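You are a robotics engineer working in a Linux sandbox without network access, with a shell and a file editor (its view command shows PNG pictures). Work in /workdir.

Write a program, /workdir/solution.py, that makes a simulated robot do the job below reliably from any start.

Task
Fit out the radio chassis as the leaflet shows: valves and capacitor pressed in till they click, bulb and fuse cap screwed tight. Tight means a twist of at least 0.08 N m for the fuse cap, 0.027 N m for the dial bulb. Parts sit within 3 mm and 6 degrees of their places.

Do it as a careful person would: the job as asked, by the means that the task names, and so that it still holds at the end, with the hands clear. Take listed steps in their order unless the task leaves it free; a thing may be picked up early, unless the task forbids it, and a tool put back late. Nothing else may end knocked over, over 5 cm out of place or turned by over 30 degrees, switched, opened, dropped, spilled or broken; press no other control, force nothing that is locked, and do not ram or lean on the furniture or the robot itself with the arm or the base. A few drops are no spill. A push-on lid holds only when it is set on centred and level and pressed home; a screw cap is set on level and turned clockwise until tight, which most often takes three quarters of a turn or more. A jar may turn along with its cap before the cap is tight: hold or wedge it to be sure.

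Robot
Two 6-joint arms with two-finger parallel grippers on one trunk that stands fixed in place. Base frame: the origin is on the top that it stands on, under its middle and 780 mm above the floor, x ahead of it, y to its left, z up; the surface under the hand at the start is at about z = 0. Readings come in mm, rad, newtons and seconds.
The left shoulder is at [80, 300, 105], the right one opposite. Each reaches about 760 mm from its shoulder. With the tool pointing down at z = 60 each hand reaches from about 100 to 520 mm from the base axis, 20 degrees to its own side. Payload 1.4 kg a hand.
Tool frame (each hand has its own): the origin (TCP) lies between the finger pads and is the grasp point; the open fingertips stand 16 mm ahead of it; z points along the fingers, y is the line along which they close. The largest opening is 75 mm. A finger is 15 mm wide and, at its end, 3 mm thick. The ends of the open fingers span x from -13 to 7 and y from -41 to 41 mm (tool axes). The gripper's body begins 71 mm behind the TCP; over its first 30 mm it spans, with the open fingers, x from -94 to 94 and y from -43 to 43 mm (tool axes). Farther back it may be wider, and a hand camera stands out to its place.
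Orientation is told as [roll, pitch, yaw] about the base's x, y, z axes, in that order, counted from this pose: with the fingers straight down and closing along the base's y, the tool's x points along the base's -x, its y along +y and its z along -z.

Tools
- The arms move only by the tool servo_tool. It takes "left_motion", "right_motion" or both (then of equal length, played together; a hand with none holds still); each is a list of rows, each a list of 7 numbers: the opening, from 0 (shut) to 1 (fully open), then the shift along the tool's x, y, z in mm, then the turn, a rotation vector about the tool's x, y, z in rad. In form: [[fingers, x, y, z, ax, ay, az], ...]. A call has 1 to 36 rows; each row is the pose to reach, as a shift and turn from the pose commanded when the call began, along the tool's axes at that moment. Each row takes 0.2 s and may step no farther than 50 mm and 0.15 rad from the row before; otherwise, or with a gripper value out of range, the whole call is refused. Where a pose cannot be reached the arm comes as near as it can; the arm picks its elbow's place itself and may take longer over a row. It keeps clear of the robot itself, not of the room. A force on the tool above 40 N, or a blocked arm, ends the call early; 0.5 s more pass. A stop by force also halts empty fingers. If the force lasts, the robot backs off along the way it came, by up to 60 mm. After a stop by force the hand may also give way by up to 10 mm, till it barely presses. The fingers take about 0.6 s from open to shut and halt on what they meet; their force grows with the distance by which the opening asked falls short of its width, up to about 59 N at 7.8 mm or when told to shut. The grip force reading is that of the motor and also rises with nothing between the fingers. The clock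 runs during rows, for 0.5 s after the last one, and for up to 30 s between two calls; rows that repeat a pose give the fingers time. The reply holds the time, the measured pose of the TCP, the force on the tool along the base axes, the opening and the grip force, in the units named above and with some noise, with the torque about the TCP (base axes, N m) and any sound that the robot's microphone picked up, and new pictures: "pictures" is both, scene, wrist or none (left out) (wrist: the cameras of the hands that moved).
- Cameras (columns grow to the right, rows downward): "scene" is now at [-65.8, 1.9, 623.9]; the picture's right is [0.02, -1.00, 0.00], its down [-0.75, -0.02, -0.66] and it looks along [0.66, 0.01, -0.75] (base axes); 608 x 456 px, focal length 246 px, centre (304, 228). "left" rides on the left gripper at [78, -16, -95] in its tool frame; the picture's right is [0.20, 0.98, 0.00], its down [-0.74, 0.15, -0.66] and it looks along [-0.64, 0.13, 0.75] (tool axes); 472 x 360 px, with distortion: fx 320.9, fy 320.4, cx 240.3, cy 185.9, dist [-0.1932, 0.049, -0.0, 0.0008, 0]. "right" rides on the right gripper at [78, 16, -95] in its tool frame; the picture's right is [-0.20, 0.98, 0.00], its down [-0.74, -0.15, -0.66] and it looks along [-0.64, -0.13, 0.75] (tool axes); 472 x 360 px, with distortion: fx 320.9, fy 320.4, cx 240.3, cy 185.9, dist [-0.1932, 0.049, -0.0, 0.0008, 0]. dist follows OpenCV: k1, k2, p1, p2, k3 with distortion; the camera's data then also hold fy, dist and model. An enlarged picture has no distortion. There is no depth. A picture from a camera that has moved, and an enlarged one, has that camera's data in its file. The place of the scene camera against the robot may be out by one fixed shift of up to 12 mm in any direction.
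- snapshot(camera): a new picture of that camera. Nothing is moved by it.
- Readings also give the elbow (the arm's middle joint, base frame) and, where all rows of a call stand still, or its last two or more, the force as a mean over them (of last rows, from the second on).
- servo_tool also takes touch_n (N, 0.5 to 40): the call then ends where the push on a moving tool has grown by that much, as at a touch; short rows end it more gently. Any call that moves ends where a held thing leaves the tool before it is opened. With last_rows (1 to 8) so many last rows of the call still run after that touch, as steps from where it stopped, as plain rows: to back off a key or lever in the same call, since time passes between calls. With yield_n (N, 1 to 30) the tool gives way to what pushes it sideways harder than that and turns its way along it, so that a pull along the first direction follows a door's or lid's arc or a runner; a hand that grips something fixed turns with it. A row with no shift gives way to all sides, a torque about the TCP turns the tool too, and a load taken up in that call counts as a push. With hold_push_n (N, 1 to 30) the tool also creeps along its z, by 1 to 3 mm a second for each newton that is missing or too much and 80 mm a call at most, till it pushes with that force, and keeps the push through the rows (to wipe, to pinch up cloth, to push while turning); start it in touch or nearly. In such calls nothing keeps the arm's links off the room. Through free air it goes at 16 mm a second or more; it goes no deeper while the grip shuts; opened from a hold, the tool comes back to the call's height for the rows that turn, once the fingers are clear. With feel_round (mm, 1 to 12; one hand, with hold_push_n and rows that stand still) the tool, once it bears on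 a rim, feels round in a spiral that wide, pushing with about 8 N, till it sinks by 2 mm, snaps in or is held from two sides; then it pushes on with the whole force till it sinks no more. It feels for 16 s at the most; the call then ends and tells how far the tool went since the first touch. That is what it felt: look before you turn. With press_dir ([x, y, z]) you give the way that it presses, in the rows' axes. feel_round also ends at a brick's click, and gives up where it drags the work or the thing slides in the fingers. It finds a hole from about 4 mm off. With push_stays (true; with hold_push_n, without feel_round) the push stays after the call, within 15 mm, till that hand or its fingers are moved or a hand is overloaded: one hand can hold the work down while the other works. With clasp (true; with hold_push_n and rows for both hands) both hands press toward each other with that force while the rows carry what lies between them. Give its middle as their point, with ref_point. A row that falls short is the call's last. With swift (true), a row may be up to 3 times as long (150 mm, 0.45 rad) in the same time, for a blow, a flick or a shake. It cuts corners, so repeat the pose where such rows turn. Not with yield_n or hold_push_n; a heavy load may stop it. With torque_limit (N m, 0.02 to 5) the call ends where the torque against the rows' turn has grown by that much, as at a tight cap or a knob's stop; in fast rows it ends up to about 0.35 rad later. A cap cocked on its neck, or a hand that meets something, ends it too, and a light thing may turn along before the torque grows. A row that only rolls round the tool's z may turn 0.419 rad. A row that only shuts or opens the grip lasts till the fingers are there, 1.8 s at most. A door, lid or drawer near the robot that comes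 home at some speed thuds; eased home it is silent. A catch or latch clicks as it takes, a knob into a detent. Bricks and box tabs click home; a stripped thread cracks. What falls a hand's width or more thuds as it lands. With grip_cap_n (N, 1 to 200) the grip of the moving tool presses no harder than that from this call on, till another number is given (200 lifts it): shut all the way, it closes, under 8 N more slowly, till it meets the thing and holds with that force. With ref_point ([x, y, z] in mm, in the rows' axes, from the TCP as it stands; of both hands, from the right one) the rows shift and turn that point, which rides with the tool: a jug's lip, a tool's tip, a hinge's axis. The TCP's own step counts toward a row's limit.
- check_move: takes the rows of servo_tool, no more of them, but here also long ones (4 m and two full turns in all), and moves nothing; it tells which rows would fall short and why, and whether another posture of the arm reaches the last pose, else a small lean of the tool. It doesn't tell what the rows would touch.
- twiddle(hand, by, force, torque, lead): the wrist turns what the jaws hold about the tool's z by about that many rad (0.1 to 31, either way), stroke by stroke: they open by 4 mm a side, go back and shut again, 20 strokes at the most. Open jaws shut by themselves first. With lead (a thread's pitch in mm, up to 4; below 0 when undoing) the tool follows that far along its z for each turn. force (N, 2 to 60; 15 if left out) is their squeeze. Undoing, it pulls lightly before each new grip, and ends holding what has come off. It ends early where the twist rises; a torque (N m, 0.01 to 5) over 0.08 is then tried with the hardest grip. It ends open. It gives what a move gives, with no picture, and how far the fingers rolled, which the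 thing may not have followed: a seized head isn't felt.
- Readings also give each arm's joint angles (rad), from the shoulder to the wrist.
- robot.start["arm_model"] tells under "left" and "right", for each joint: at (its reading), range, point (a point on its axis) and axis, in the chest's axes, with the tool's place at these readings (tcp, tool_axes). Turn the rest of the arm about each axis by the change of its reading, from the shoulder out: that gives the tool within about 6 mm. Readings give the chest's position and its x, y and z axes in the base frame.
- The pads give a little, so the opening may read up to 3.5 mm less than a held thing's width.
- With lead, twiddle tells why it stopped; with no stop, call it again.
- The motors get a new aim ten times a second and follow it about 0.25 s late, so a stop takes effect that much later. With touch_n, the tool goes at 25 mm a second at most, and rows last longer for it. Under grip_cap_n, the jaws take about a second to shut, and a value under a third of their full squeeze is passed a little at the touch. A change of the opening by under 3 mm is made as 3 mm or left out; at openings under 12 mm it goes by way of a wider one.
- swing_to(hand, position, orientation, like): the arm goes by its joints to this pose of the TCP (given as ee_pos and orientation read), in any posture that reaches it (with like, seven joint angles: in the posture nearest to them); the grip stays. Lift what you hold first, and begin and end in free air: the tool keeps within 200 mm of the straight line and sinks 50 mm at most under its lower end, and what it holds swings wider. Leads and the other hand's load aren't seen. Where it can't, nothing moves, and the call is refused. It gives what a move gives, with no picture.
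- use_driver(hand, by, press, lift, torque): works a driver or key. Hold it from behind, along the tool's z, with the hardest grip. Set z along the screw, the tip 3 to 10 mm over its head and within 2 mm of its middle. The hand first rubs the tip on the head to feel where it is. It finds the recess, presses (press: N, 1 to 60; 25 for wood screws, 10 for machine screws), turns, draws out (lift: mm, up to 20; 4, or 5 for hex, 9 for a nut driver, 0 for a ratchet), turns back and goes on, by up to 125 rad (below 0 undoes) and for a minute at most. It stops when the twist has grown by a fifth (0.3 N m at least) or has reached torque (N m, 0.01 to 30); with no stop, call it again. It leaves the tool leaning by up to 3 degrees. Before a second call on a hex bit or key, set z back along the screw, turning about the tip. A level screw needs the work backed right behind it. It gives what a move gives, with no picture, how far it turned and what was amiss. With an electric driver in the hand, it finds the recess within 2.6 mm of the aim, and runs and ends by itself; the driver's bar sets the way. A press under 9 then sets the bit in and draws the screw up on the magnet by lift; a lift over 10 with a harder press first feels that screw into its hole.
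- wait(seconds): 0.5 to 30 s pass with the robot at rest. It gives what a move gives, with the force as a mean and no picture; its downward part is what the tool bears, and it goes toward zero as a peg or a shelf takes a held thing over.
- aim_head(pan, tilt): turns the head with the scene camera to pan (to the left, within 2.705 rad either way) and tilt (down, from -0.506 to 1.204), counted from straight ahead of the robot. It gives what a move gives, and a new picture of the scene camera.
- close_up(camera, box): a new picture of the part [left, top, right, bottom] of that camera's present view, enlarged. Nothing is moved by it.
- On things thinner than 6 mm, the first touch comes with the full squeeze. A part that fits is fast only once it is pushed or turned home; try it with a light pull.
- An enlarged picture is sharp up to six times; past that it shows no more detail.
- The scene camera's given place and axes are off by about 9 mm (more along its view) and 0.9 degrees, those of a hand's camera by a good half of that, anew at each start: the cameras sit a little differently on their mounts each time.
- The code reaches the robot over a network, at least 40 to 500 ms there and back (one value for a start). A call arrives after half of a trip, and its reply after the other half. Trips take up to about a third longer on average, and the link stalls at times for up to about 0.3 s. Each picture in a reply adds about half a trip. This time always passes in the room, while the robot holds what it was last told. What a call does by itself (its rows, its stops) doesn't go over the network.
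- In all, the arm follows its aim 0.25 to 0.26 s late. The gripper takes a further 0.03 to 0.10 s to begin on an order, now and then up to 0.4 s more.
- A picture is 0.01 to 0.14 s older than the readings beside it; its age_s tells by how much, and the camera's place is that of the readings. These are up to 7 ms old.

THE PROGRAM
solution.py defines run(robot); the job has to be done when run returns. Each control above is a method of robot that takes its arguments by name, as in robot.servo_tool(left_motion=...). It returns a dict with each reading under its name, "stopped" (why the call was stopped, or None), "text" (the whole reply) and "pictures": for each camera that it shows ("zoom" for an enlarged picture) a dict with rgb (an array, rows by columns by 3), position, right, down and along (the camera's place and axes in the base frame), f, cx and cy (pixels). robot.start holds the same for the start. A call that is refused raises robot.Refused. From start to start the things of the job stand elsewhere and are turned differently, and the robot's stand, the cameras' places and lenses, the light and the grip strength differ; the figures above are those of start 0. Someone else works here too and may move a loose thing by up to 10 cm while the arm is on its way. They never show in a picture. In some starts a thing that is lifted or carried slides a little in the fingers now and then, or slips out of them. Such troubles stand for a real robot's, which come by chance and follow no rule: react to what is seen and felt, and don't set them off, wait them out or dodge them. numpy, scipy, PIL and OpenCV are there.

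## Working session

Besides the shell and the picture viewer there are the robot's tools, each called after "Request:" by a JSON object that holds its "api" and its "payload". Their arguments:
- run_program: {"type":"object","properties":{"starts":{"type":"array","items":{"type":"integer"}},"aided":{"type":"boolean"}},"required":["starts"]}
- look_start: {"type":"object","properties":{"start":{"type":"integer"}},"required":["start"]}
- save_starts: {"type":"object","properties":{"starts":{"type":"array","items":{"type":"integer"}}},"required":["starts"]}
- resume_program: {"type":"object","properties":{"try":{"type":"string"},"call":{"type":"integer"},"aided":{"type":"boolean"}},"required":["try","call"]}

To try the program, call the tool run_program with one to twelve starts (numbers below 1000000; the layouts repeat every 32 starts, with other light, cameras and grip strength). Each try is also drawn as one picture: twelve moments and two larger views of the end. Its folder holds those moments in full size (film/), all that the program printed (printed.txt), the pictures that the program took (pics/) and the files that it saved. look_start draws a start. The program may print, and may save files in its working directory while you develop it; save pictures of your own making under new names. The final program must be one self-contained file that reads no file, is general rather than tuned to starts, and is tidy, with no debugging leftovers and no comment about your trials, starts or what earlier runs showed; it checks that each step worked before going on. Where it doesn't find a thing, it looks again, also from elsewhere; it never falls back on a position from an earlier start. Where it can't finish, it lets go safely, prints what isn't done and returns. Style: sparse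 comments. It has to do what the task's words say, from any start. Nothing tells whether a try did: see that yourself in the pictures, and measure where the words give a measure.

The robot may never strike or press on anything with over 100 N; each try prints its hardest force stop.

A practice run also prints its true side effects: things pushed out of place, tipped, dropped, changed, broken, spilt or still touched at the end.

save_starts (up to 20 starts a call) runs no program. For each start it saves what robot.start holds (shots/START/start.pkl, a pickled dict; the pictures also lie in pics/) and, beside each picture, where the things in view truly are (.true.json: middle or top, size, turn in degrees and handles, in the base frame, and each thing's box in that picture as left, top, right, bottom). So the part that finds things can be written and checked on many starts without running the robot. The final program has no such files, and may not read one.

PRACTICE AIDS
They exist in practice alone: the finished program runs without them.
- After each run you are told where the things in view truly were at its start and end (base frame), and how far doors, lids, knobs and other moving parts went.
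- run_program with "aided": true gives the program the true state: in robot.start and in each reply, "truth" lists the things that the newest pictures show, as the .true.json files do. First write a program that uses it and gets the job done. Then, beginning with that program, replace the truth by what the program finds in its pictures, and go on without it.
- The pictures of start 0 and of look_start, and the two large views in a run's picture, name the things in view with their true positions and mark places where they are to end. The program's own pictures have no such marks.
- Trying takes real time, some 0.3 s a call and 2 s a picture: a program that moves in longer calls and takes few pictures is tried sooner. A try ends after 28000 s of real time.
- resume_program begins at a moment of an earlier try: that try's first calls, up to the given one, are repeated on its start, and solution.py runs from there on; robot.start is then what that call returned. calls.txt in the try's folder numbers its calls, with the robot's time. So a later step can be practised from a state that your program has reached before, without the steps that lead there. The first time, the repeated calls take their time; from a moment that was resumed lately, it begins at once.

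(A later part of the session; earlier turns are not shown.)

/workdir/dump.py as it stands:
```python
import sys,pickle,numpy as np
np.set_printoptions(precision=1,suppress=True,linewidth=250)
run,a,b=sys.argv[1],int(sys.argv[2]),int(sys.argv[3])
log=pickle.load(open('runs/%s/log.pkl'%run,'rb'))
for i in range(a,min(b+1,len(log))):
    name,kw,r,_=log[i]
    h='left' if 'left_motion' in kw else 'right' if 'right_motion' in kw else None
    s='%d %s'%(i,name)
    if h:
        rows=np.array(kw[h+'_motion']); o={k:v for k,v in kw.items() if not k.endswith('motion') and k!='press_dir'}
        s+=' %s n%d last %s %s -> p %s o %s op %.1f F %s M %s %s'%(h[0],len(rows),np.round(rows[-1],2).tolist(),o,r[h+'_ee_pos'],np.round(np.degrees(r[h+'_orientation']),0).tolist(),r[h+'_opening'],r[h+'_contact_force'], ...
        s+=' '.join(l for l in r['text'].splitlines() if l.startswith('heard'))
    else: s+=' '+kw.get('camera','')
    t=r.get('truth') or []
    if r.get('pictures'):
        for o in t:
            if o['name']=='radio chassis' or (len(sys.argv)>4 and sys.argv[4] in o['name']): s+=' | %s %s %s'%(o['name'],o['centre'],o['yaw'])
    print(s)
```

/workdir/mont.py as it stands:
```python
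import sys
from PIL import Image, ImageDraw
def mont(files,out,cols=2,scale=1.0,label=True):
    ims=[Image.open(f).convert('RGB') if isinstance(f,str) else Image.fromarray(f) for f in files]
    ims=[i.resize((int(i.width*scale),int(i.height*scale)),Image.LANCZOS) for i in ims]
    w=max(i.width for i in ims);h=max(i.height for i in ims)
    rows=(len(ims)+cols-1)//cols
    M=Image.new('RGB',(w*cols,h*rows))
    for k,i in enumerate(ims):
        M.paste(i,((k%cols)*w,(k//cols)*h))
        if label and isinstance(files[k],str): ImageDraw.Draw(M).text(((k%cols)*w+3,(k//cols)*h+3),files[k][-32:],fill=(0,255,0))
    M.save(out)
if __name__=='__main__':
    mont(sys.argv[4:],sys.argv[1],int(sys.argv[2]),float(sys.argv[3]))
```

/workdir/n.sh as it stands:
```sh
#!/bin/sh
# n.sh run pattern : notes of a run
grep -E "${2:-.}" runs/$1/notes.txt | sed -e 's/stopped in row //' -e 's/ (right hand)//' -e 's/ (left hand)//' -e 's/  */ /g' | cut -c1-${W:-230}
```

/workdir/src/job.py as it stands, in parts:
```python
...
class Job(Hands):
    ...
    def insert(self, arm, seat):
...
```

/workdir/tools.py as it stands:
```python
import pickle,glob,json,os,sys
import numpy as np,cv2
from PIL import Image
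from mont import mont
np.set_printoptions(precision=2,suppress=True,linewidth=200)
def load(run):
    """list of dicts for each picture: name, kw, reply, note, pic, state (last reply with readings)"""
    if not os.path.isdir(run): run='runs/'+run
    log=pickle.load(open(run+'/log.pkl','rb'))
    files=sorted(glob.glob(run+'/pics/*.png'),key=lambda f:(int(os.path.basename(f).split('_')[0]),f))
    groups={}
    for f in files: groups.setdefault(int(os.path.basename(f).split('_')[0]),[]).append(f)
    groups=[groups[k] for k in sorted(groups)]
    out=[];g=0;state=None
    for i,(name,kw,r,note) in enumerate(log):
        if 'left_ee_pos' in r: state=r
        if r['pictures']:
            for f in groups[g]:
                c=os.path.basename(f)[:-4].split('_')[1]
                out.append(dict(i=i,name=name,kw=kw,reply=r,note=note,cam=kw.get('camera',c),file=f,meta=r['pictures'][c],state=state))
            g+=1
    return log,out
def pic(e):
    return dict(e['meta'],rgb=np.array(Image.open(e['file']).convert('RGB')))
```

```bash
cd /workdir && cat > chs.py <<'E'
import sys,pickle,numpy as np
for run in sys.argv[1:]:
    log=pickle.load(open('runs/%s/log.pkl'%run,'rb')); last=None; out=[]; li=0
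    for i,(name,kw,r,_) in enumerate(log):
        if not r.get('pictures'): continue
        for o in r.get('truth') or []:
            if o['name']=='radio chassis':
                s=(o['centre'][0],o['centre'][1],o['yaw'])
                if last is None or abs(s[0]-last[0])>1.5 or abs(s[1]-last[1])>0.5 or s[2]!=last[2]: out.append('%d-%d:%s'%(li,i,s)); last=s
                li=i
    print(run,len(log),' '.join(out)[:900])
E
./py chs.py 019_start32 019_start33 019_start34 019_start41 019_start42 019_start43 019_start44 019_start45; grep -c . runs/019_start34/notes.txt; W=200 ./n.sh 019_start34 'TROUBLE|DONE|FAILED|move ' | head -30;  W=200 ./n.sh 019_start42 'TROUBLE|DONE|FAILED|move ' | head -30
```

```text
019_start32 889 0-0:(384.0, 20.0, -90.0) 627-635:(386.0, 21.0, -91.0)
019_start33 842 0-0:(384.0, -80.0, -90.0)
019_start34 589 0-0:(384.0, -80.0, -90.0) 283-288:(384.0, -75.0, -90.0) 288-292:(337.0, -87.0, -107.0) 292-294:(332.0, -88.0, -109.0) 294-296:(332.0, -89.0, -109.0) 301-306:(329.0, -90.0, -110.0)
019_start41 962 0-0:(384.0, -30.0, -90.0)
019_start42 2845 0-0:(384.0, -80.0, -90.0) 371-376:(376.0, -79.0, -93.0) 376-378:(381.0, -87.0, -93.0) 380-383:(339.0, -99.0, -109.0) 383-385:(331.0, -88.0, -113.0) 385-392:(332.0, -77.0, -112.0) 435-440:(332.0, -74.0, -113.0) 440-442:(375.0, -102.0, -94.0) 444-447:(287.0, 112.0, -81.0) 447-449:(274.0, 129.0, -83.0) 449-457:(269.0, 129.0, -85.0) 500-505:(268.0, 131.0, -85.0) 505-507:(343.0, -104.0, -75.0) 507-509:(350.0, -102.0, -76.0) 509-511:(359.0, -106.0, -73.0) 511-516:(363.0, -104.0, -72.0) 1024-1027:(361.0, -104.0, -72.0) 1027-1031:(363.0, -104.0, -72.0) 1237-1240:(361.0, -104.0, -72.0) 1240-1244:(363.0, -104.0, -72.0) 2182-2185:(361.0, -104.0, -72.0) 2185-2192:(363.0, -105.0, -72.0) 2602-2605:(361.0, -105.0, -72.0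) 2605-2612:(363.0, -105.0, -72.0)
019_start43 1165 0-0:(384.0, -80.0, -90.0)
019_start44 849 0-0:(384.0, 20.0, -90.0)
019_start45 972 0-0:(384.0, 70.0, -90.0)
199
83 move bulb right level 1 cost 4.6 tilt 70 for bulb
98 move bulb right level 0 cost 0.4 tilt 20 for bulb
195 DONE bulb bulb t 452 real 894 cpu 113 MB 309
198 move fuse right level 0 cost 4.0 tilt 30 for fuse
238 TROUBLE the right hand cannot make out the chassis
279 move fuse right level 0 cost 2.7 tilt 20 for fuse
281 move fuse right level 0 cost 3.7 tilt 10 for fuse
289 TROUBLE row 1 steps farther than a row can; nothing moved
298 TROUBLE the right arm was stopped: 6: the force on the tool passed its limit at 42 N (the readings are from after the stop); the commanded pose is now the measured one
303 TROUBLE the right arm was stopped: 6: the force on the tool passed its limit at 43 N (the readings are from after the stop); the commanded pose is now the measured one
354 move fuse right level 0 cost 2.5 tilt 10 for fuse
365 TROUBLE the right hand cannot make out the chassis
415 move fuse right level 0 cost 2.5 tilt 10 for fuse
426 TROUBLE the right hand cannot make out the chassis
475 move fuse right level 0 cost 2.5 tilt 10 for fuse
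486 TROUBLE the right hand cannot make out the chassis
535 FAILED fuse fuse 
537 move fuse cap right level 0 cost 0.3 tilt 20 for fuse
548 TROUBLE the right hand cannot make out the chassis
553 TROUBLE the right arm was stopped: 7: the force on the tool passed its limit at 46 N (the readings are from after the stop); the commanded pose is now the measured one
558 TROUBLE the right arm was stopped: 6: the force on the tool passed its limit at 48 N (the readings are from after the stop); the commanded pose is now the measured one
563 TROUBLE the right arm was stopped: 7: the force on the tool passed its limit at 45 N (the readings are from after the stop); the commanded pose is now the measured one
568 TROUBLE the right arm was stopped: 6: the force on the tool passed its limit at 48 N (the readings are from after the stop); the commanded pose is now the measured one
573 TROUBLE the right arm was stopped: 6: the force on the tool passed its limit at 49 N (the readings are from after the stop); the commanded pose is now the measured one
578 TROUBLE the right arm was stopped: 5: the force on the tool passed its limit at 46 N (the readings are from after the stop); the commanded pose is now the measured one
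583 TROUBLE the right arm was stopped: 6: the force on the tool passed its limit at 51 N (the readings are from after the stop); the commanded pose is now the measured one
583 FAILED fuse cap fuse the right arm was stopped: 6: the force on the tool passed its limit at 51 N (the readings are from after the stop); the commanded pose is now the measured one
 try: job.fit_out(kind, name); job.note('DONE', kind.name, name, 't %.0f real %.0f cpu %.0f' % (max(a.reply['time_s'] for a in job.arms), _tm.time() - t0, _tm.process_time()), 'MB', _rs.getrusage(0).r
 job.note('FAILED', kind.name, name, e); print('FAILED', kind.name, name, e); job.free_hands()
84 move bulb right level 1 cost 6.4 tilt -55 for bulb
101 move bulb right level 0 cost 1.0 tilt 20 for bulb
201 DONE bulb bulb t 404 real 886 cpu 118 MB 299
204 move fuse right level 0 cost 4.2 tilt 30 for fuse
238 DONE fuse fuse t 461 real 1025 cpu 123 MB 299
241 move fuse cap right level 0 cost 0.3 tilt 20 for fuse
327 TROUBLE row 1 steps farther than a row can; nothing moved
367 move fuse cap right level 0 cost 0.4 tilt 20 for fuse
369 move fuse cap right level 0 cost 0.9 tilt 20 for fuse
380 TROUBLE the right hand cannot make out the chassis
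431 move fuse cap right level 0 cost 0.8 tilt 20 for fuse
433 move fuse cap right level 0 cost 0.3 tilt 20 for fuse
444 TROUBLE the right hand cannot make out the chassis
496 move fuse cap right level 0 cost 1.8 tilt 20 for fuse
498 move fuse cap right level 0 cost 0.5 tilt 20 for fuse
512 TROUBLE the right arm was stopped: 5: the held thing left the tool; the commanded pose is now the measured one
554 FAILED fuse cap fuse 
556 move large valve left level 0 cost 0.5 tilt 30 for large valve
567 TROUBLE the left hand cannot make out the chassis
616 move large valve right level 0 cost 0.2 tilt 20 for large valve
629 TROUBLE the right hand cannot make out the chassis
678 move large valve right level 0 cost 0.2 tilt 20 for large valve
689 TROUBLE the right hand cannot make out the chassis
737 move large valve right level 0 cost 0.1 tilt 20 for large valve
748 TROUBLE the right hand cannot make out the chassis
798 move large valve right level 0 cost 0.2 tilt 20 for large valve
811 TROUBLE the right hand cannot make out the chassis
860 FAILED large valve large valve 
862 move capacitor right level 2 cost 7.6 tilt -90 for capacitor
877 move capacitor right level 1 cost 4.0 tilt -48 for capacitor
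```

```bash
cd /workdir && ./py mont.py tmp/m.png 3 1 runs/019_start34/d0221_hold.jpg runs/019_start34/d0224_hold.jpg runs/019_start34/d0230_hold.jpg runs/019_start42/d0227_hold.jpg runs/019_start42/d0238_EXAMINE.jpg $(./py - <<'E'
import sys; sys.path.insert(0,'/workdir')
from tools import *
log,p=load('019_start34'); print([e['file'] for e in p if e['i']==237][0])
E
)
```

```text
(no output)
```

View /workdir/tmp/m.png

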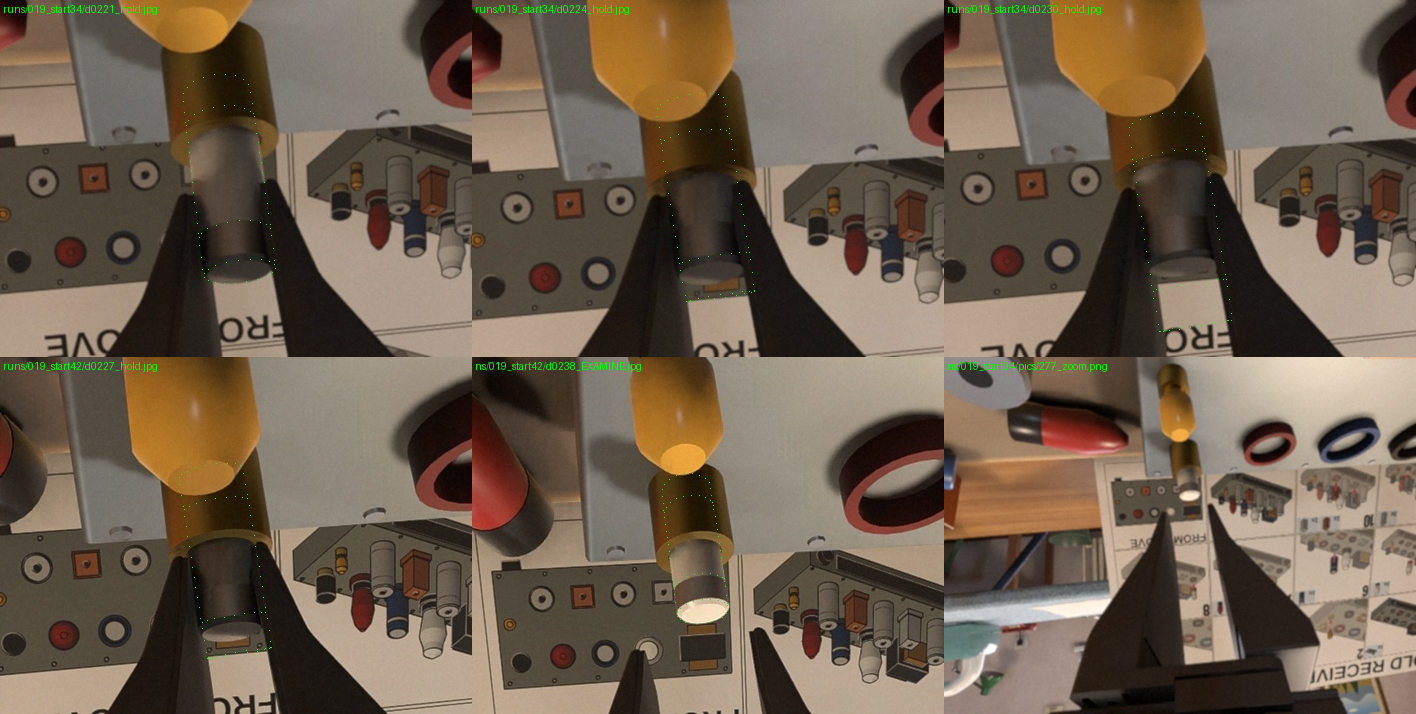

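```bash
cd /workdir && W=220 ./n.sh 019_start45 'TROUBLE|DONE|FAILED|move |NOT|survey|changed|EXAMINE' | cut -c1-330 | sed -n 12,70p
```

```text
274 survey 14 capacitor 0.13 [ 37. -390. 21.] [ 0. -1. -0.2]; small valve 0.07 [-143. 271. 15.] [-0.9 -0.4 -0.2]; large valve 0.01 [ 75. 216. 55.] [0. 0. 1.]; silver coil 0.05 [169. 318. 12.] [ 1. -0.1 -0. ]; red valve 0
274 move fuse cap right level 0 cost 0.4 tilt 20 for fuse
300 EXAMINE 0.85 121 [ 0.88 0.52 15.97] [-0.02 -0. ] true [-1. 0.9 17.5] -140.0 0
372 EXAMINE 0.89 120 [0.04 1.07 9.74] [-0. -0.02] true [-1. 0.9 11.5] -140.0 0
372 DONE fuse cap fuse t 789 real 1451 cpu 150 MB 313
376 move large valve left level 0 cost 0.2 tilt 20 for large valve
406 EXAMINE 0.66 391 [ 0.03 0.07 -0.47] [ 0. -0.] true [-0.9 -0.2 0. ] -114.0 0
406 DONE large valve large valve t 842 real 1532 cpu 155 MB 313
409 move capacitor right level 2 cost 7.6 tilt -90 for capacitor
425 move capacitor right level 1 cost 3.6 tilt -48 for capacitor
440 move capacitor left level 0 cost 0.5 tilt 20 for capacitor
470 EXAMINE 0.85 202 [-0.23 0.33 -0.82] [ 0. -0.] true [-0.9 0.2 -0.5] 4.0 0
470 DONE capacitor capacitor t 955 real 1686 cpu 165 MB 313
473 move red valve right level 0 cost 0.3 tilt 20 for red valve
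503 EXAMINE 0.86 143 [ 0.27 0.02 -0.81] [-0. -0.] true [0.1 0.6 0. ] -101.0 0
503 DONE red valve red valve t 1007 real 1767 cpu 169 MB 313
506 move small valve left level 1 cost 6.6 tilt -55 for left
519 TROUBLE the left arm was stopped: 5: the arm was blocked (forearm on something outside); the commanded pose is now the measured one
567 survey 14 copper coil 0.07 [-170. -224. 14.] [-0.8 0.6 0. ]; small valve 0.06 [-143. 272. 14.] [-0.9 -0.4 -0.3]; small valve 0.04 [-134. 113. 15.] [-1. -0.1 -0.3]; screening can -0.02 [ -0. 202. 44.] [ 0. -0. 1.]; si
567 move small valve left level 0 cost 0.4 tilt 20 for left
599 EXAMINE 0.79 233 [-0.62 -0.02 -0.02] [-0. 0.] true [ 0.5 -0.8 -0.5] 65.0 0
599 DONE small valve left t 1191 real 2004 cpu 190 MB 313
602 move small valve left level 2 cost 9.5 tilt -90 for middle
617 move small valve left level 1 cost 4.6 tilt -48 for middle
632 move small valve left level 0 cost 0.2 tilt 20 for middle
663 EXAMINE 0.69 234 [-0.67 0.05 -0.14] [0. 0.01] true [ 0.5 -0. -0.5] 69.0 0
663 DONE small valve middle t 1300 real 2170 cpu 200 MB 313
666 move small valve left level 2 cost 9.5 tilt -100 for right
681 move small valve left level 1 cost 4.6 tilt -48 for right
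696 move small valve right level 0 cost 0.1 tilt 20 for right
728 EXAMINE 0.81 234 [-0.65 -0.24 -0.15] [-0. -0.] true [ 0.5 0.7 -0.5] 13.0 0
728 DONE small valve right t 1417 real 2340 cpu 209 MB 313
731 move screening can left level 0 cost 0.3 tilt 20 for left
759 EXAMINE 0.76 312 [-0.79 0.43 0.43] [0. 0.] true [ 0.5 -0.8 -0.5] 157.0 0
759 DONE screening can left t 1464 real 2411 cpu 213 MB 313
762 move screening can right level 0 cost 0.7 tilt 30 for middle
799 EXAMINE 0.79 310 [ 0.09 -0.23 0.17] [-0. -0.] true [ 1.5 -0. -0.5] -62.0 0
799 DONE screening can middle t 1526 real 2505 cpu 217 MB 313
802 move screening can left level 0 cost 0.9 tilt 30 for right
849 EXAMINE 0.68 308 [-0. 0.24 -0.03] [0.01 0. ] true [ 1.5 0.7 -0.5] 96.0 0
849 DONE screening can right t 1603 real 2642 cpu 222 MB 313
852 move copper coil left level 1 cost 5.6 tilt -48 for copper coil
868 move copper coil right level 0 cost 0.5 tilt 20 for copper coil
898 EXAMINE 0.83 86 [-0.21 0.16 0.23] [0.01 0. ] true [ 0.5 0.3 -0.5] -180.0 0
898 DONE copper coil copper coil t 1689 real 2754 cpu 228 MB 313
902 move silver coil left level 2 cost 7.7 tilt 110 for silver coil
917 move silver coil right level 1 cost 4.4 tilt -48 for silver coil
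937 move silver coil left level 0 cost 0.7 tilt 20 for silver coil
941 move silver coil left level 0 cost 0.7 tilt 20 for silver coil
969 EXAMINE 0.77 88 [-0.32 -0.05 -0.25] [ 0. -0.] true [ 0.5 -0.4 -0.5] -90.0 0
969 DONE silver coil silver coil t 1808 real 2891 cpu 234 MB 313
```

```bash
cd /workdir && awk '$1>=880 && $1<=1110' runs/019_start43/notes.txt | grep -v ' hold \| sight 0.[6-9]' | cut -c1-250
```

```text
880 confirm screening can 0.71 313 flip -48.17 moved [0.1  0.15 0.26] 0.88
882 at [-0.7   0.44 -0.19] | F [0.0, -0.8, 1.9] M [-0.02, 0.04, 0.02] o 44.8 g 0  
889 FOOT [-1.68 -0.27 75.46] [-0.   -0.01] true [-0.5 -0.  74.5] -111.0 0
893 FOOT [-0.12 -0.38 14.12] [0.01 0.01] true [ 1.5 -0.  13.5] -111.0 0
898 FOOT [-0.52 -0.75  3.2 ] [-0.   -0.01] true [ 0.5 -1.   3.5] -112.0 1
899 sink 4 [-0.57 -0.16 -0.79] | F [-2.4, -1.3, 3.6] M [0.0, 0.0, -0.02] o 32.2 g 58  
901 FOOT [-0.83  0.12 -0.04] [-0.   -0.01] true [ 0.5 -0.  -0.5] -111.0 1
906 EXAMINE 0.76 312 [-0.67 -0.65 -0.15] [0. 0.] true [ 0.5 -0.  -0.5] -113.0 0
906 DONE screening can middle t 1572 real 2435 cpu 243 MB 321
909 move screening can left level 2 cost 7.5 tilt 100 for right
911 confirm screening can 0.59 265 flip -6.18 moved [ 2.12 -1.55 -2.23] 1.96
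913 at [ 0.12  0.37 -0.49] | F [1.3, 0.0, 1.2] M [0.02, 0.01, 0.08] o 44.8 g 0  
922 down [-0.13 -0.59  1.62] [-0. -1. -0.] | F [-0.9, 1.4, 3.3] M [-0.02, -0.03, 0.01] o 31.6 g 58  
924 move screening can right level 1 cost 3.8 tilt -48 for right
929 confirm screening can 0.72 326 flip -25.67 moved [-1.02 -1.63  2.02] 0.08
931 at [ 0.13 -0.72  0.47] | F [0.2, -1.2, 2.2] M [0.02, 0.01, 0.02] o 45.1 g 0  
935 TROUBLE row 1 steps farther than a row can; nothing moved
942 down [-1.94  2.23  4.16] [ 0.02 -0.01  1.  ] | F [1.7, -0.2, 2.7] M [-0.1, -0.06, 0.01] o 31.6 g 57  
985 survey 14 silver coil 0.09 [-173.   66.   28.] [0. 0. 1.]; copper coil 0.03 [-165. -408.   13.] [-1.  -0.3 -0. ]; screening can -0.04 [-270.    1.   32.] [0. 0. 1.]
985 move screening can right level 0 cost 0.4 tilt 20 for right
987 confirm screening can 0.79 311 flip -50.58 moved [-0.29  0.26  4.96] 0.37
989 at [0.8  0.51 1.08] | F [-0.2, 0.2, 1.9] M [-0.05, 0.01, -0.04] o 44.8 g 0  
996 FOOT [-0.69 -0.39 72.84] [-0.01  0.  ] true [-0.5  0.7 72.5] -137.0 1
1000 FOOT [-0.55  0.3  17.96] [0.01 0.  ] true [ 1.5  0.7 17.5] -137.0 0
1005 FOOT [-0.4  -0.39  4.1 ] [-0.   -0.01] true [ 0.5 -0.3  3.5] -137.0 1
1006 sink 4 [-0.8  -0.76 -0.18] | F [2.3, 1.4, 7.4] M [-0.06, 0.05, 0.01] o 32.5 g 58  
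1008 FOOT [-0.46 -0.39  0.26] [-0.01 -0.01] true [ 0.5 -0.3 -0.5] -137.0 1
1013 EXAMINE 0.75 312 [-0.35 -0.24  0.06] [ 0. -0.] true [ 0.5  0.7 -0.5] -137.0 0
1013 DONE screening can right t 1746 real 2622 cpu 256 MB 321
1016 move copper coil right level 1 cost 5.5 tilt -48 for copper coil
1018 confirm copper coil 0.74 152 flip -6.1 moved [ 3.21 -3.51  2.43] 2.14
1020 at [ 0.71 -0.26  1.18] | F [-1.3, -0.3, 2.5] M [0.02, 0.09, 0.01] o 36.7 g 0  
1029 down [-1.57  1.87  1.21] [ 0.02 -0.01  1.  ] | F [-1.9, 0.2, 2.6] M [-0.07, -0.03, 0.06] o 25.2 g 58  
1031 move copper coil right level 0 cost 0.6 tilt 20 for copper coil
1034 confirm copper coil 0.87 152 flip -3.63 moved [3.97 1.58 0.18] 0.26
1036 at [-0.34  0.59  0.03] | F [-0.6, -0.3, 2.3] M [-0.04, -0.03, -0.01] o 37.2 g 0  
1043 FOOT [ 0.57 -0.62 35.61] [-0.  0.] true [ 0.5 -2.7 36.5] 0.0 0
1046 FOOT [-1.16 -0.64 16.99] [0.01 0.01] true [-1.5 -1.7 17.5] 1.0 0
1052 sight 0.41 225 [-0.34  0.44  0.28]
1052 FOOT [ 0.09  1.43 -0.13] [-0.01 -0.01] true [-0.5 -0.7  0.5] 1.0 2
1053 sink 4 [ 0.    1.36 -0.74] | F [-0.4, 0.1, 9.5] M [-0.1, 0.0, 0.01] o 25.2 g 58  
1055 sight 0.4 207 [0.03 0.44 0.22]
1055 TROUBLE the right hand cannot make out the chassis
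1061 down [0.11 0.94 1.24] [-0. -0.  1.] | F [0.6, 0.3, 1.9] M [-0.02, 0.05, -0.03] o 25.2 g 58  
1103 survey 14 silver coil 0.07 [-174.   67.   29.] [0. 0. 1.]; copper coil 0.05 [-239.  -33.   29.] [ 0. -0.  1.]
1103 move copper coil right level 0 cost 0.6 tilt 20 for copper coil
1105 confirm copper coil 0.91 152 flip -10.27 moved [ 0.65 -0.22 -0.2 ] 0.33
1107 at [ 0.81 -0.81 -0.25] | F [-0.5, 0.6, 2.2] M [-0.07, 0.04, -0.02] o 36.7 g 0  
```

```bash
cd /workdir && ls runs/019_start43 | grep -v '^d[0-9]'; ls runs/019_start43/film | tail -5; tail -c 1500 runs/019_start43/printed.txt; ./py - <<'E'
import pickle
for run in ('019_start43','019_start45'):
    log=pickle.load(open('/workdir/runs/%s/log.pkl'%run,'rb'))
    for i in range(len(log)-1,len(log)-60,-1):
        r=log[i][2]
        if r.get('pictures') and log[i][1].get('camera')=='scene':
            print(run,i,[(o['name'],o['centre'],o.get('tilt')) for o in r['truth'] if 'can' in o['name'] or 'small' in o['name']]);
    print(run,[(o['name'],o['centre'],o.get('tilt')) for o in log[0][2]['truth'] if 'can' in o['name'] or 'small' in o['name']])
E
awk '$1>=1107' runs/019_start43/notes.txt | grep -v ' hold \| sight 0.[6-9]' | cut -c1-250
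```

```text
calls.txt
extra.pkl
film
film.png
log.pkl
notes.txt
pics
printed.txt
solution.py
states
07_862s.png
08_1083s.png
09_1336s.png
10_1645s.png
11_1965s.png
019_start43 1134 [('screening can', [351.0, 45.0, 92.0], 0), ('screening can', [359.0, -189.0, 96.0], 20), ('screening can', [351.0, -67.0, 92.0], 0), ('small valve', [351.0, 45.0, 88.0], 0), ('small valve', [355.0, -188.0, 91.0], 23), ('small valve', [351.0, -67.0, 88.0], 0)]
019_start43 1133 [('screening can', [351.0, 45.0, 92.0], 0), ('screening can', [359.0, -189.0, 96.0], 20), ('screening can', [351.0, -67.0, 92.0], 0), ('small valve', [351.0, 45.0, 88.0], 0), ('small valve', [355.0, -188.0, 91.0], 23), ('small valve', [351.0, -67.0, 88.0], 0)]
019_start43 [('screening can', [402.0, 124.0, 44.0], 0), ('screening can', [541.0, 217.0, 16.0], 90), ('screening can', [370.0, -296.0, 44.0], 0), ('small valve', [207.0, 96.0, 11.0], 91), ('small valve', [293.0, 365.0, 11.0], 91), ('small valve', [262.0, 231.0, 16.0], 107)]
019_start45 [('screening can', [390.0, 271.0, 44.0], 0), ('screening can', [379.0, 366.0, 44.0], 0), ('screening can', [390.0, -145.0, 44.0], 0), ('small valve', [258.0, 182.0, 16.0], 105), ('small valve', [249.0, 339.0, 15.0], 101)]
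1107 at [ 0.81 -0.81 -0.25] | F [-0.5, 0.6, 2.2] M [-0.07, 0.04, -0.02] o 36.7 g 0  
1114 FOOT [-3.05  1.48 36.19] [0.02 0.  ] true [-2.5  1.3 36.5] -89.0 0
1117 FOOT [ 0.55  0.18 16.87] [0. 0.] true [ 0.5  0.3 17.5] -90.0 1
1123 FOOT [ 1.61 -0.52 -0.94] [-0.02 -0.01] true [ 0.5 -0.7 -0.5] -90.0 1
1124 sink 4 [ 1.66 -0.73 -1.21] | F [1.5, 1.1, 9.7] M [-0.02, 0.08, -0.05] o 25.2 g 58  
1126 FOOT [ 2.15 -0.6  -1.01] [-0.02 -0.01] true [ 0.5 -0.7 -0.5] -90.0 2
1131 EXAMINE 0.81 110 [-0.1   0.42 -0.57] [ 0.01 -0.01] true [ 0.5  0.3 -0.5] -90.0 0
1131 DONE copper coil copper coil t 1920 real 2835 cpu 270 MB 321
1134 move silver coil left level 0 cost 0.5 tilt 20 for silver coil
1136 confirm silver coil 0.61 152 flip -3.86 moved [ 0.71 -0.79 -0.28] 0.32
1138 at [ 0.43  0.27 -0.13] | F [-0.6, 0.7, 1.7] M [0.05, 0.04, -0.07] o 36.7 g 0  
1145 FOOT [-1.46  0.98 37.99] [-0.01  0.01] true [-1.5  0.6 37.5] 90.0 1
1148 FOOT [-0.21 -0.61 16.31] [0. 0.] true [-0.5 -0.4 16.5] 89.0 1
1154 FOOT [-0.07 -0.63 -0.54] [0. 0.] true [ 0.5 -0.4 -0.5] 89.0 0
1155 sink 4 [ 0.01 -0.57 -1.22] | F [2.4, -2.0, 11.6] M [0.17, 0.07, -0.02] o 25.2 g 58  
1157 FOOT [-0.05 -0.51 -0.47] [0.   0.01] true [ 0.5 -0.4 -0.5] 89.0 0
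1162 EXAMINE 0.76 88 [ 0.63 -0.15 -0.72] [-0.01 -0.  ] true [ 0.5 -0.4 -0.5] 89.0 0
1162 DONE silver coil silver coil t 1959 real 2894 cpu 273 MB 321
```

```bash
cd /workdir && ./py - <<'E'
import pickle
log=pickle.load(open('/workdir/runs/019_start43/log.pkl','rb'))
last=None
for i in range(1005,len(log)):
    r=log[i][2]
    if r.get('pictures'):
        s=[(o['centre'],o.get('tilt')) for o in r['truth'] if 'can' in o['name'] and o['centre'][1]<-150]
        if s and s!=last: print(i,s); last=s
        elif s: print(i,end=' ')
print()
log=pickle.load(open('/workdir/runs/019_start45/log.pkl','rb'))
last=None
for i in range(0,len(log)):
    r=log[i][2]
    if r.get('pictures'):
        s=[(o['centre'],o.get('tilt')) for o in r['truth'] if 'small' in o['name'] and o['centre'][1]>230 and o['centre'][0]>300]
        if s and s!=last: print(i,s); last=s
E
./py dump.py 019_start43 1036 1062 | cut -c1-220
```

```text
1005 [([351.0, -180.0, 96.0], 1)]
1007 [([351.0, -180.0, 92.0], 1)]
1008 1012 [([351.0, -179.0, 92.0], 0)]
1013 1015 1016 1018 1023 1026 1034 [([359.0, -189.0, 96.0], 20)]
1039 1041 1042 1043 1045 1046 1051 1052 1054 1055 1058 1065 1066 1069 1071 1073 1075 1077 1079 1081 1083 1087 1089 1091 1093 1095 1097 1099 1101 1105 1110 1112 1113 1114 1116 1117 1122 1123 1125 1126 1130 1131 1133 1134 1136 1141 1143 1144 1145 1147 1148 1153 1154 1156 1157 1161 1162 
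700 [([364.0, 258.0, 20.0], 91)]
750 [([364.0, 259.0, 20.0], 91)]
1036 servo_tool r n5 last [0.49, -0.46, 1.76, 10.89, -0.01, 0.0, -0.0] {} -> p [141.2, -101.9, 41.5] o [-2.0, -14.0, 58.0] op 37.2 F [-0.6, -0.3, 2.3] M [-0.04, -0.03, -0.01] 
1037 servo_tool r n1 last [0.0, 0.0, 0.0, 0.0, 0.0, 0.0, 0.0] {'grip_cap_n': 200} -> p [141.0, -102.3, 41.2] o [-2.0, -14.0, 58.0] op 25.2 F [0.2, 0.2, 3.2] M [-0.04, 0.01, -0.05] 
1038 servo_tool r n5 last [0.0, -7.34, -1.23, -29.07, -0.0, -0.0, 0.0] {} -> p [141.3, -100.9, 69.4] o [-2.0, -14.0, 58.0] op 25.2 F [1.3, 0.6, -2.6] M [0.02, -0.04, 0.05] 
1039 close_up right | radio chassis [385.0, -80.0, 59.0] -90.0
1040 servo_tool r n9 last [0.0, -95.66, -200.8, -35.77, -0.27, -0.04, -0.54] {} -> p [355.1, -136.5, 135.6] o [5.0, -17.0, 90.0] op 25.2 F [-5.9, -2.5, -3.5] M [0.02, -0.09, -0.02] 
1041 close_up right | radio chassis [385.0, -80.0, 59.0] -90.0
1042 close_up right | radio chassis [385.0, -80.0, 59.0] -90.0
1043 close_up right | radio chassis [385.0, -80.0, 59.0] -90.0
1044 servo_tool r n5 last [0.0, 4.86, -1.12, 18.13, -0.01, -0.0, -0.01] {} -> p [353.6, -136.1, 116.7] o [5.0, -17.0, 91.0] op 25.2 F [3.4, 0.9, 1.1] M [-0.04, 0.06, -0.01] 
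1045 close_up right | radio chassis [385.0, -80.0, 59.0] -90.0
1046 close_up right | radio chassis [385.0, -80.0, 59.0] -90.0
1047 servo_tool r n2 last [0.0, 1.39, -0.99, 5.01, 0.02, -0.01, -0.0] {} -> p [354.3, -135.8, 111.0] o [5.0, -18.0, 91.0] op 25.2 F [4.5, 2.0, 1.6] M [-0.08, -0.02, -0.05] 
1048 servo_tool r n1 last [0.0, 0.74, -0.0, 1.94, 0.01, 0.0, 0.0] {} -> p [353.7, -135.1, 108.7] o [4.0, -18.0, 91.0] op 25.2 F [4.7, 2.1, 1.6] M [-0.02, 0.05, 0.03] 
1049 servo_tool r n3 last [0.0, 0.0, 0.0, 0.0, 0.0, 0.0, 0.0] {'hold_push_n': 2} -> p [354.1, -135.1, 107.2] o [4.0, -18.0, 91.0] op 25.2 F [2.2, 0.5, 1.1] M [-0.04, 0.05, 0.01] 
1050 servo_tool r n32 last [0.0, 1.45, 0.75, -0.41, -0.0, -0.0, 0.0] {'hold_push_n': 2} -> p [354.4, -135.2, 98.2] o [4.0, -19.0, 91.0] op 25.2 F [-2.3, 0.2, 0.6] M [0.01, -0.04, 0.04] 
1051 close_up right | radio chassis [385.0, -80.0, 59.0] -90.0
1052 close_up right | radio chassis [385.0, -80.0, 59.0] -90.0
1053 servo_tool r n14 last [0.0, 0.0, 0.0, 0.0, -0.0, 0.0, 0.0] {'hold_push_n': 4} -> p [354.2, -135.3, 97.5] o [4.0, -19.0, 91.0] op 25.2 F [-0.4, 0.1, 9.5] M [-0.1, 0.0, 0.01] 
1054 close_up right | radio chassis [385.0, -80.0, 59.0] -90.0
1055 close_up right | radio chassis [385.0, -80.0, 59.0] -90.0
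1056 servo_tool r n5 last [0.0, -11.02, 2.46, -33.17, 0.0, 0.0, -0.0] {} -> p [353.5, -135.4, 128.0] o [4.0, -18.0, 91.0] op 25.2 F [-2.9, -0.7, -3.3] M [0.06, -0.05, 0.01] 
1057 servo_tool r n8 last [0.0, 17.03, 183.93, 68.61, 0.24, 0.05, 0.53] {} -> p [165.7, -138.8, 70.5] o [-1.0, -14.0, 60.0] op 25.2 F [3.1, 1.5, 2.1] M [-0.08, 0.04, 0.06] 
1058 close_up right | radio chassis [385.0, -80.0, 59.0] -90.0
1059 servo_tool r n2 last [0.0, 2.1, 1.7, 19.41, 0.01, -0.01, 0.0] {} -> p [165.1, -136.3, 51.5] o [-1.0, -14.0, 59.0] op 25.2 F [1.5, 0.1, 1.7] M [-0.02, 0.08, 0.0] 
1060 servo_tool r n5 last [0.0, 1.49, -0.07, 9.28, -0.0, -0.0, -0.0] {} -> p [165.7, -134.7, 42.5] o [-1.0, -15.0, 60.0] op 25.2 F [1.1, -0.2, 0.4] M [-0.06, 0.1, 0.03] 
1061 servo_tool r n5 last [0.0, 0.0, 0.0, 0.0, 0.0, 0.0, 0.0] {'hold_push_n': 1.5} -> p [165.8, -134.9, 40.3] o [-1.0, -15.0, 60.0] op 25.2 F [0.6, 0.3, 1.9] M [-0.02, 0.05, -0.03] 
1062 servo_tool r n3 last [0.45, 0.0, 0.0, 0.0, 0.0, 0.0, 0.0] {} -> p [166.0, -134.7, 39.8] o [-1.0, -15.0, 60.0] op 34.2 F [1.9, 2.6, 1.9] M [-0.02, 0.0, 0.0] 
```

View /workdir/runs/019_start45/film.png

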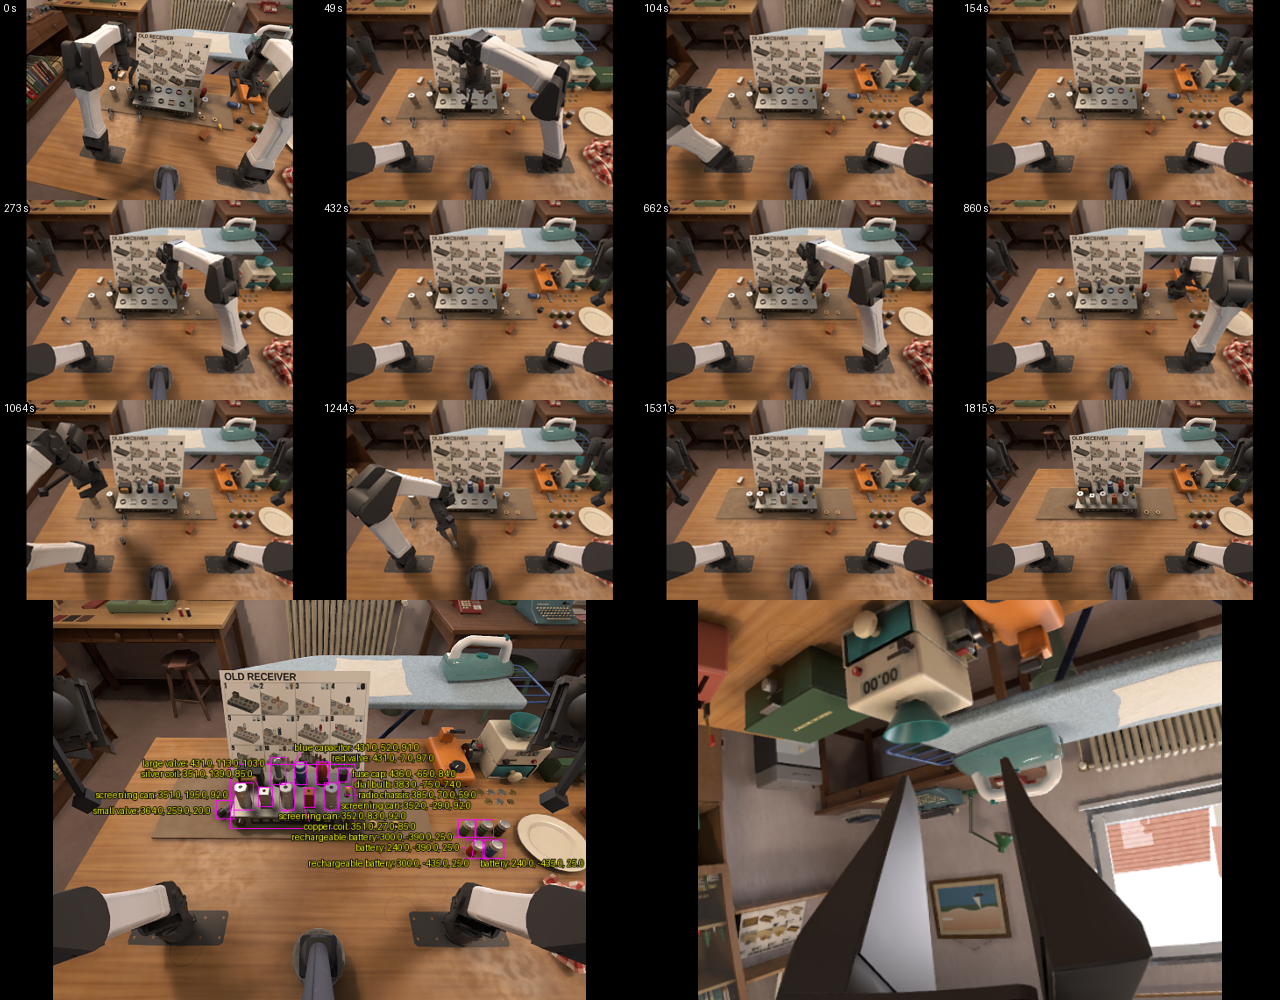

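```bash
cd /workdir && ./py dump.py 019_start43 1021 1034 | cut -c1-220; ./py dump.py 019_start45 511 521 | cut -c1-320;  ./py - <<'E'
import pickle
log=pickle.load(open('/workdir/runs/019_start45/log.pkl','rb'))
for i in range(596,705):
    r=log[i][2]
    if r.get('pictures'):
        s=[(o['centre'],o.get('tilt')) for o in r['truth'] if 'small' in o['name'] and o['centre'][1]>180 and o['centre'][0]>300]
        if s: print(i,s, end='; ')
E
```

```text
1021 servo_tool r n1 last [0.0, 0.0, 0.0, 0.0, 0.0, 0.0, 0.0] {'grip_cap_n': 200} -> p [222.7, -470.1, 13.6] o [5.0, -41.0, 12.0] op 25.2 F [-0.4, -3.4, 0.9] M [0.0, 0.1, 0.02] 
1022 servo_tool r n5 last [0.0, -19.93, 1.52, -22.36, 0.0, -0.0, -0.0] {} -> p [223.3, -470.7, 42.6] o [5.0, -41.0, 12.0] op 25.2 F [-1.0, 0.9, -3.1] M [-0.08, 0.04, -0.06] 
1023 close_up right | radio chassis [385.0, -80.0, 59.0] -90.0
1024 servo_tool r n11 last [0.0, -94.94, 276.12, 7.07, -0.49, 0.67, 0.65] {} -> p [225.9, -189.7, 120.2] o [42.0, 7.0, -7.0] op 25.2 F [-0.3, -0.3, 0.1] M [0.0, -0.01, -0.02] 
1025 servo_tool r n10 last [0.0, 94.17, 34.51, 90.13, 0.54, 0.57, 0.66] {} -> p [139.4, -91.9, 88.8] o [-8.0, 50.0, -37.0] op 25.2 F [-2.1, -0.9, 1.5] M [-0.06, 0.03, 0.06] 
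1026 close_up right | radio chassis [385.0, -80.0, 59.0] -90.0
1027 servo_tool r n2 last [0.0, -13.63, 0.87, 12.19, -0.0, 0.0, -0.0] {} -> p [138.5, -92.0, 71.2] o [-8.0, 50.0, -37.0] op 25.2 F [-0.6, -0.3, 1.3] M [-0.09, 0.02, 0.06] 
1028 servo_tool r n5 last [0.0, -7.43, 0.66, 6.12, -0.0, 0.0, -0.0] {} -> p [138.2, -91.5, 60.6] o [-7.0, 50.0, -36.0] op 25.2 F [-0.3, -0.3, 1.5] M [-0.06, 0.02, 0.0] 
1029 servo_tool r n5 last [0.0, 0.0, 0.0, 0.0, 0.0, 0.0, 0.0] {'hold_push_n': 1.5} -> p [137.9, -90.6, 59.7] o [-7.0, 51.0, -37.0] op 25.2 F [-1.9, 0.2, 2.6] M [-0.07, -0.03, 0.06] 
1030 servo_tool r n3 last [0.45, 0.0, 0.0, 0.0, 0.0, 0.0, 0.0] {} -> p [138.0, -90.6, 59.0] o [-7.0, 51.0, -37.0] op 34.2 F [0.1, 0.1, 1.8] M [0.04, 0.06, 0.0] 
1031 servo_tool r n8 last [0.45, 5.47, -2.19, -50.35, -0.0, 0.01, -0.01] {} -> p [169.5, -107.6, 93.3] o [-6.0, 51.0, -36.0] op 34.2 F [-4.0, -1.0, 0.1] M [0.07, -0.02, -0.08] heard: pop
1032 servo_tool r n10 last [0.49, 6.44, -38.69, 30.98, 0.27, -0.5, -0.82] {} -> p [123.4, -127.7, 81.8] o [11.0, 18.0, 19.0] op 37.2 F [0.7, 0.1, -2.4] M [0.06, 0.02, 0.02] 
1033 servo_tool r n9 last [0.49, -6.07, 8.06, -7.15, 0.24, -0.48, -0.76] {} -> p [129.1, -119.5, 88.1] o [-2.0, -14.0, 60.0] op 37.2 F [1.6, 0.8, -0.1] M [-0.01, 0.06, -0.02] 
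1034 close_up right | radio chassis [385.0, -80.0, 59.0] -90.0
511 servo_tool l n1 last [0.0, 0.0, 0.0, 0.0, 0.0, 0.0, 0.0] {'grip_cap_n': 200} -> p [256.8, 469.6, 17.9] o [0.0, -36.0, 57.0] op 20.1 F [3.9, 0.4, 2.1] M [-0.01, 0.08, 0.09] 
512 servo_tool l n5 last [0.0, -17.83, -0.04, -24.33, 0.0, -0.0, -0.0] {} -> p [257.6, 470.5, 47.5] o [0.0, -36.0, 57.0] op 19.9 F [1.2, -1.0, -2.7] M [0.05, -0.05, 0.05] 
513 close_up left | radio chassis [384.0, 70.0, 59.0] -90.0
514 servo_tool l n14 last [0.0, -20.83, -79.02, -133.39, 0.26, -0.18, 1.16] {} -> p [287.8, 375.6, 168.8] o [31.0, -26.0, -24.0] op 19.9 F [-1.1, 0.2, -3.8] M [0.06, -0.01, 0.0] 
515 servo_tool l n14 last [0.0, -44.03, -267.6, -82.16, 1.2, 0.89, -0.53] {} -> p [244.7, 99.1, 125.7] o [-44.0, 24.0, -2.0] op 19.9 F [-1.9, -0.3, 1.5] M [0.1, -0.07, -0.08] 
516 servo_tool l n13 last [0.0, 83.96, 33.01, 78.73, -0.31, 0.35, -0.68] {} -> p [132.6, 69.7, 90.3] o [2.0, 59.0, 37.0] op 19.9 F [-0.2, 0.9, -1.1] M [-0.01, -0.03, 0.0] 
517 close_up left | radio chassis [384.0, 70.0, 59.0] -90.0
518 servo_tool l n2 last [0.0, -20.34, 0.82, 8.57, 0.0, -0.02, 0.0] {} -> p [132.7, 73.2, 75.7] o [2.0, 59.0, 37.0] op 19.9 F [-5.8, -3.5, 14.4] M [0.13, 0.24, -0.03] 
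519 servo_tool l n7 last [0.0, -14.29, -1.85, 7.74, 0.0, -0.01, 0.0] {} -> p [132.4, 73.7, 76.5] o [2.0, 58.0, 36.0] op 19.9 F [-6.1, -0.4, 9.9] M [0.02, 0.07, 0.0] stopped in row 5 (left hand): the arm was blocked (forearm on something outside); the commanded pose is now the measured one
520 servo_tool l n5 last [0.0, 25.46, 0.37, -15.92, 0.0, -0.0, 0.0] {} -> p [131.7, 74.1, 100.7] o [2.0, 58.0, 37.0] op 19.9 F [1.6, 0.2, -1.4] M [-0.02, -0.04, -0.02] 
521 servo_tool l n7 last [0.0, -60.05, 64.19, -64.75, 0.46, -0.0, -0.28] {} -> p [167.2, 176.1, 86.7] o [2.0, 58.0, 67.0] op 19.9 F [2.0, -0.2, -0.3] M [-0.01, 0.02, 0.04] 
598 [([351.0, 195.0, 88.0], 0)]; 599 [([351.0, 195.0, 88.0], 0)]; 601 [([351.0, 195.0, 88.0], 0)]; 602 [([351.0, 195.0, 88.0], 0)]; 604 [([351.0, 195.0, 88.0], 0)]; 609 [([351.0, 195.0, 88.0], 0)]; 612 [([351.0, 195.0, 88.0], 0)]; 619 [([351.0, 195.0, 88.0], 0)]; 624 [([351.0, 195.0, 88.0], 0)]; 627 [([351.0, 195.0, 88.0], 0)]; 635 [([353.0, 204.0, 91.0], 20)]; 640 [([353.0, 204.0, 91.0], 20)]; 642 [([353.0, 204.0, 91.0], 20)]; 643 [([353.0, 204.0, 91.0], 20)]; 644 [([353.0, 204.0, 91.0], 20)]; 646 [([353.0, 204.0, 91.0], 20)]; 647 [([353.0, 204.0, 91.0], 20)]; 652 [([353.0, 204.0, 91.0], 20)]; 653 [([353.0, 204.0, 91.0], 20)]; 655 [([353.0, 204.0, 91.0], 20)]; 656 [([353.0, 204.0, 91.0], 20)]; 662 [([354.0, 203.0, 91.0], 20)]; 663 [([354.0, 203.0, 91.0], 20)]; 665 [([354.0, 203.0, 91.0], 20)]; 666 [([354.0, 203.0, 91.0], 20)]; 668 [([354.0, 203.0, 91.0], 20)]; 673 [([354.0, 203.0, 91.0], 20)]; 676 [([354.0, 203.0, 91.0], 20)]; 683 [([354.0, 203.0, 91.0], 20)]; 688 [([354.0, 203.0, 91.0], 20)]; 691 [([354.0, 203.0, 91.0], 20)]; 700 [([364.0, 258.0, 20.0], 91)]; 
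```

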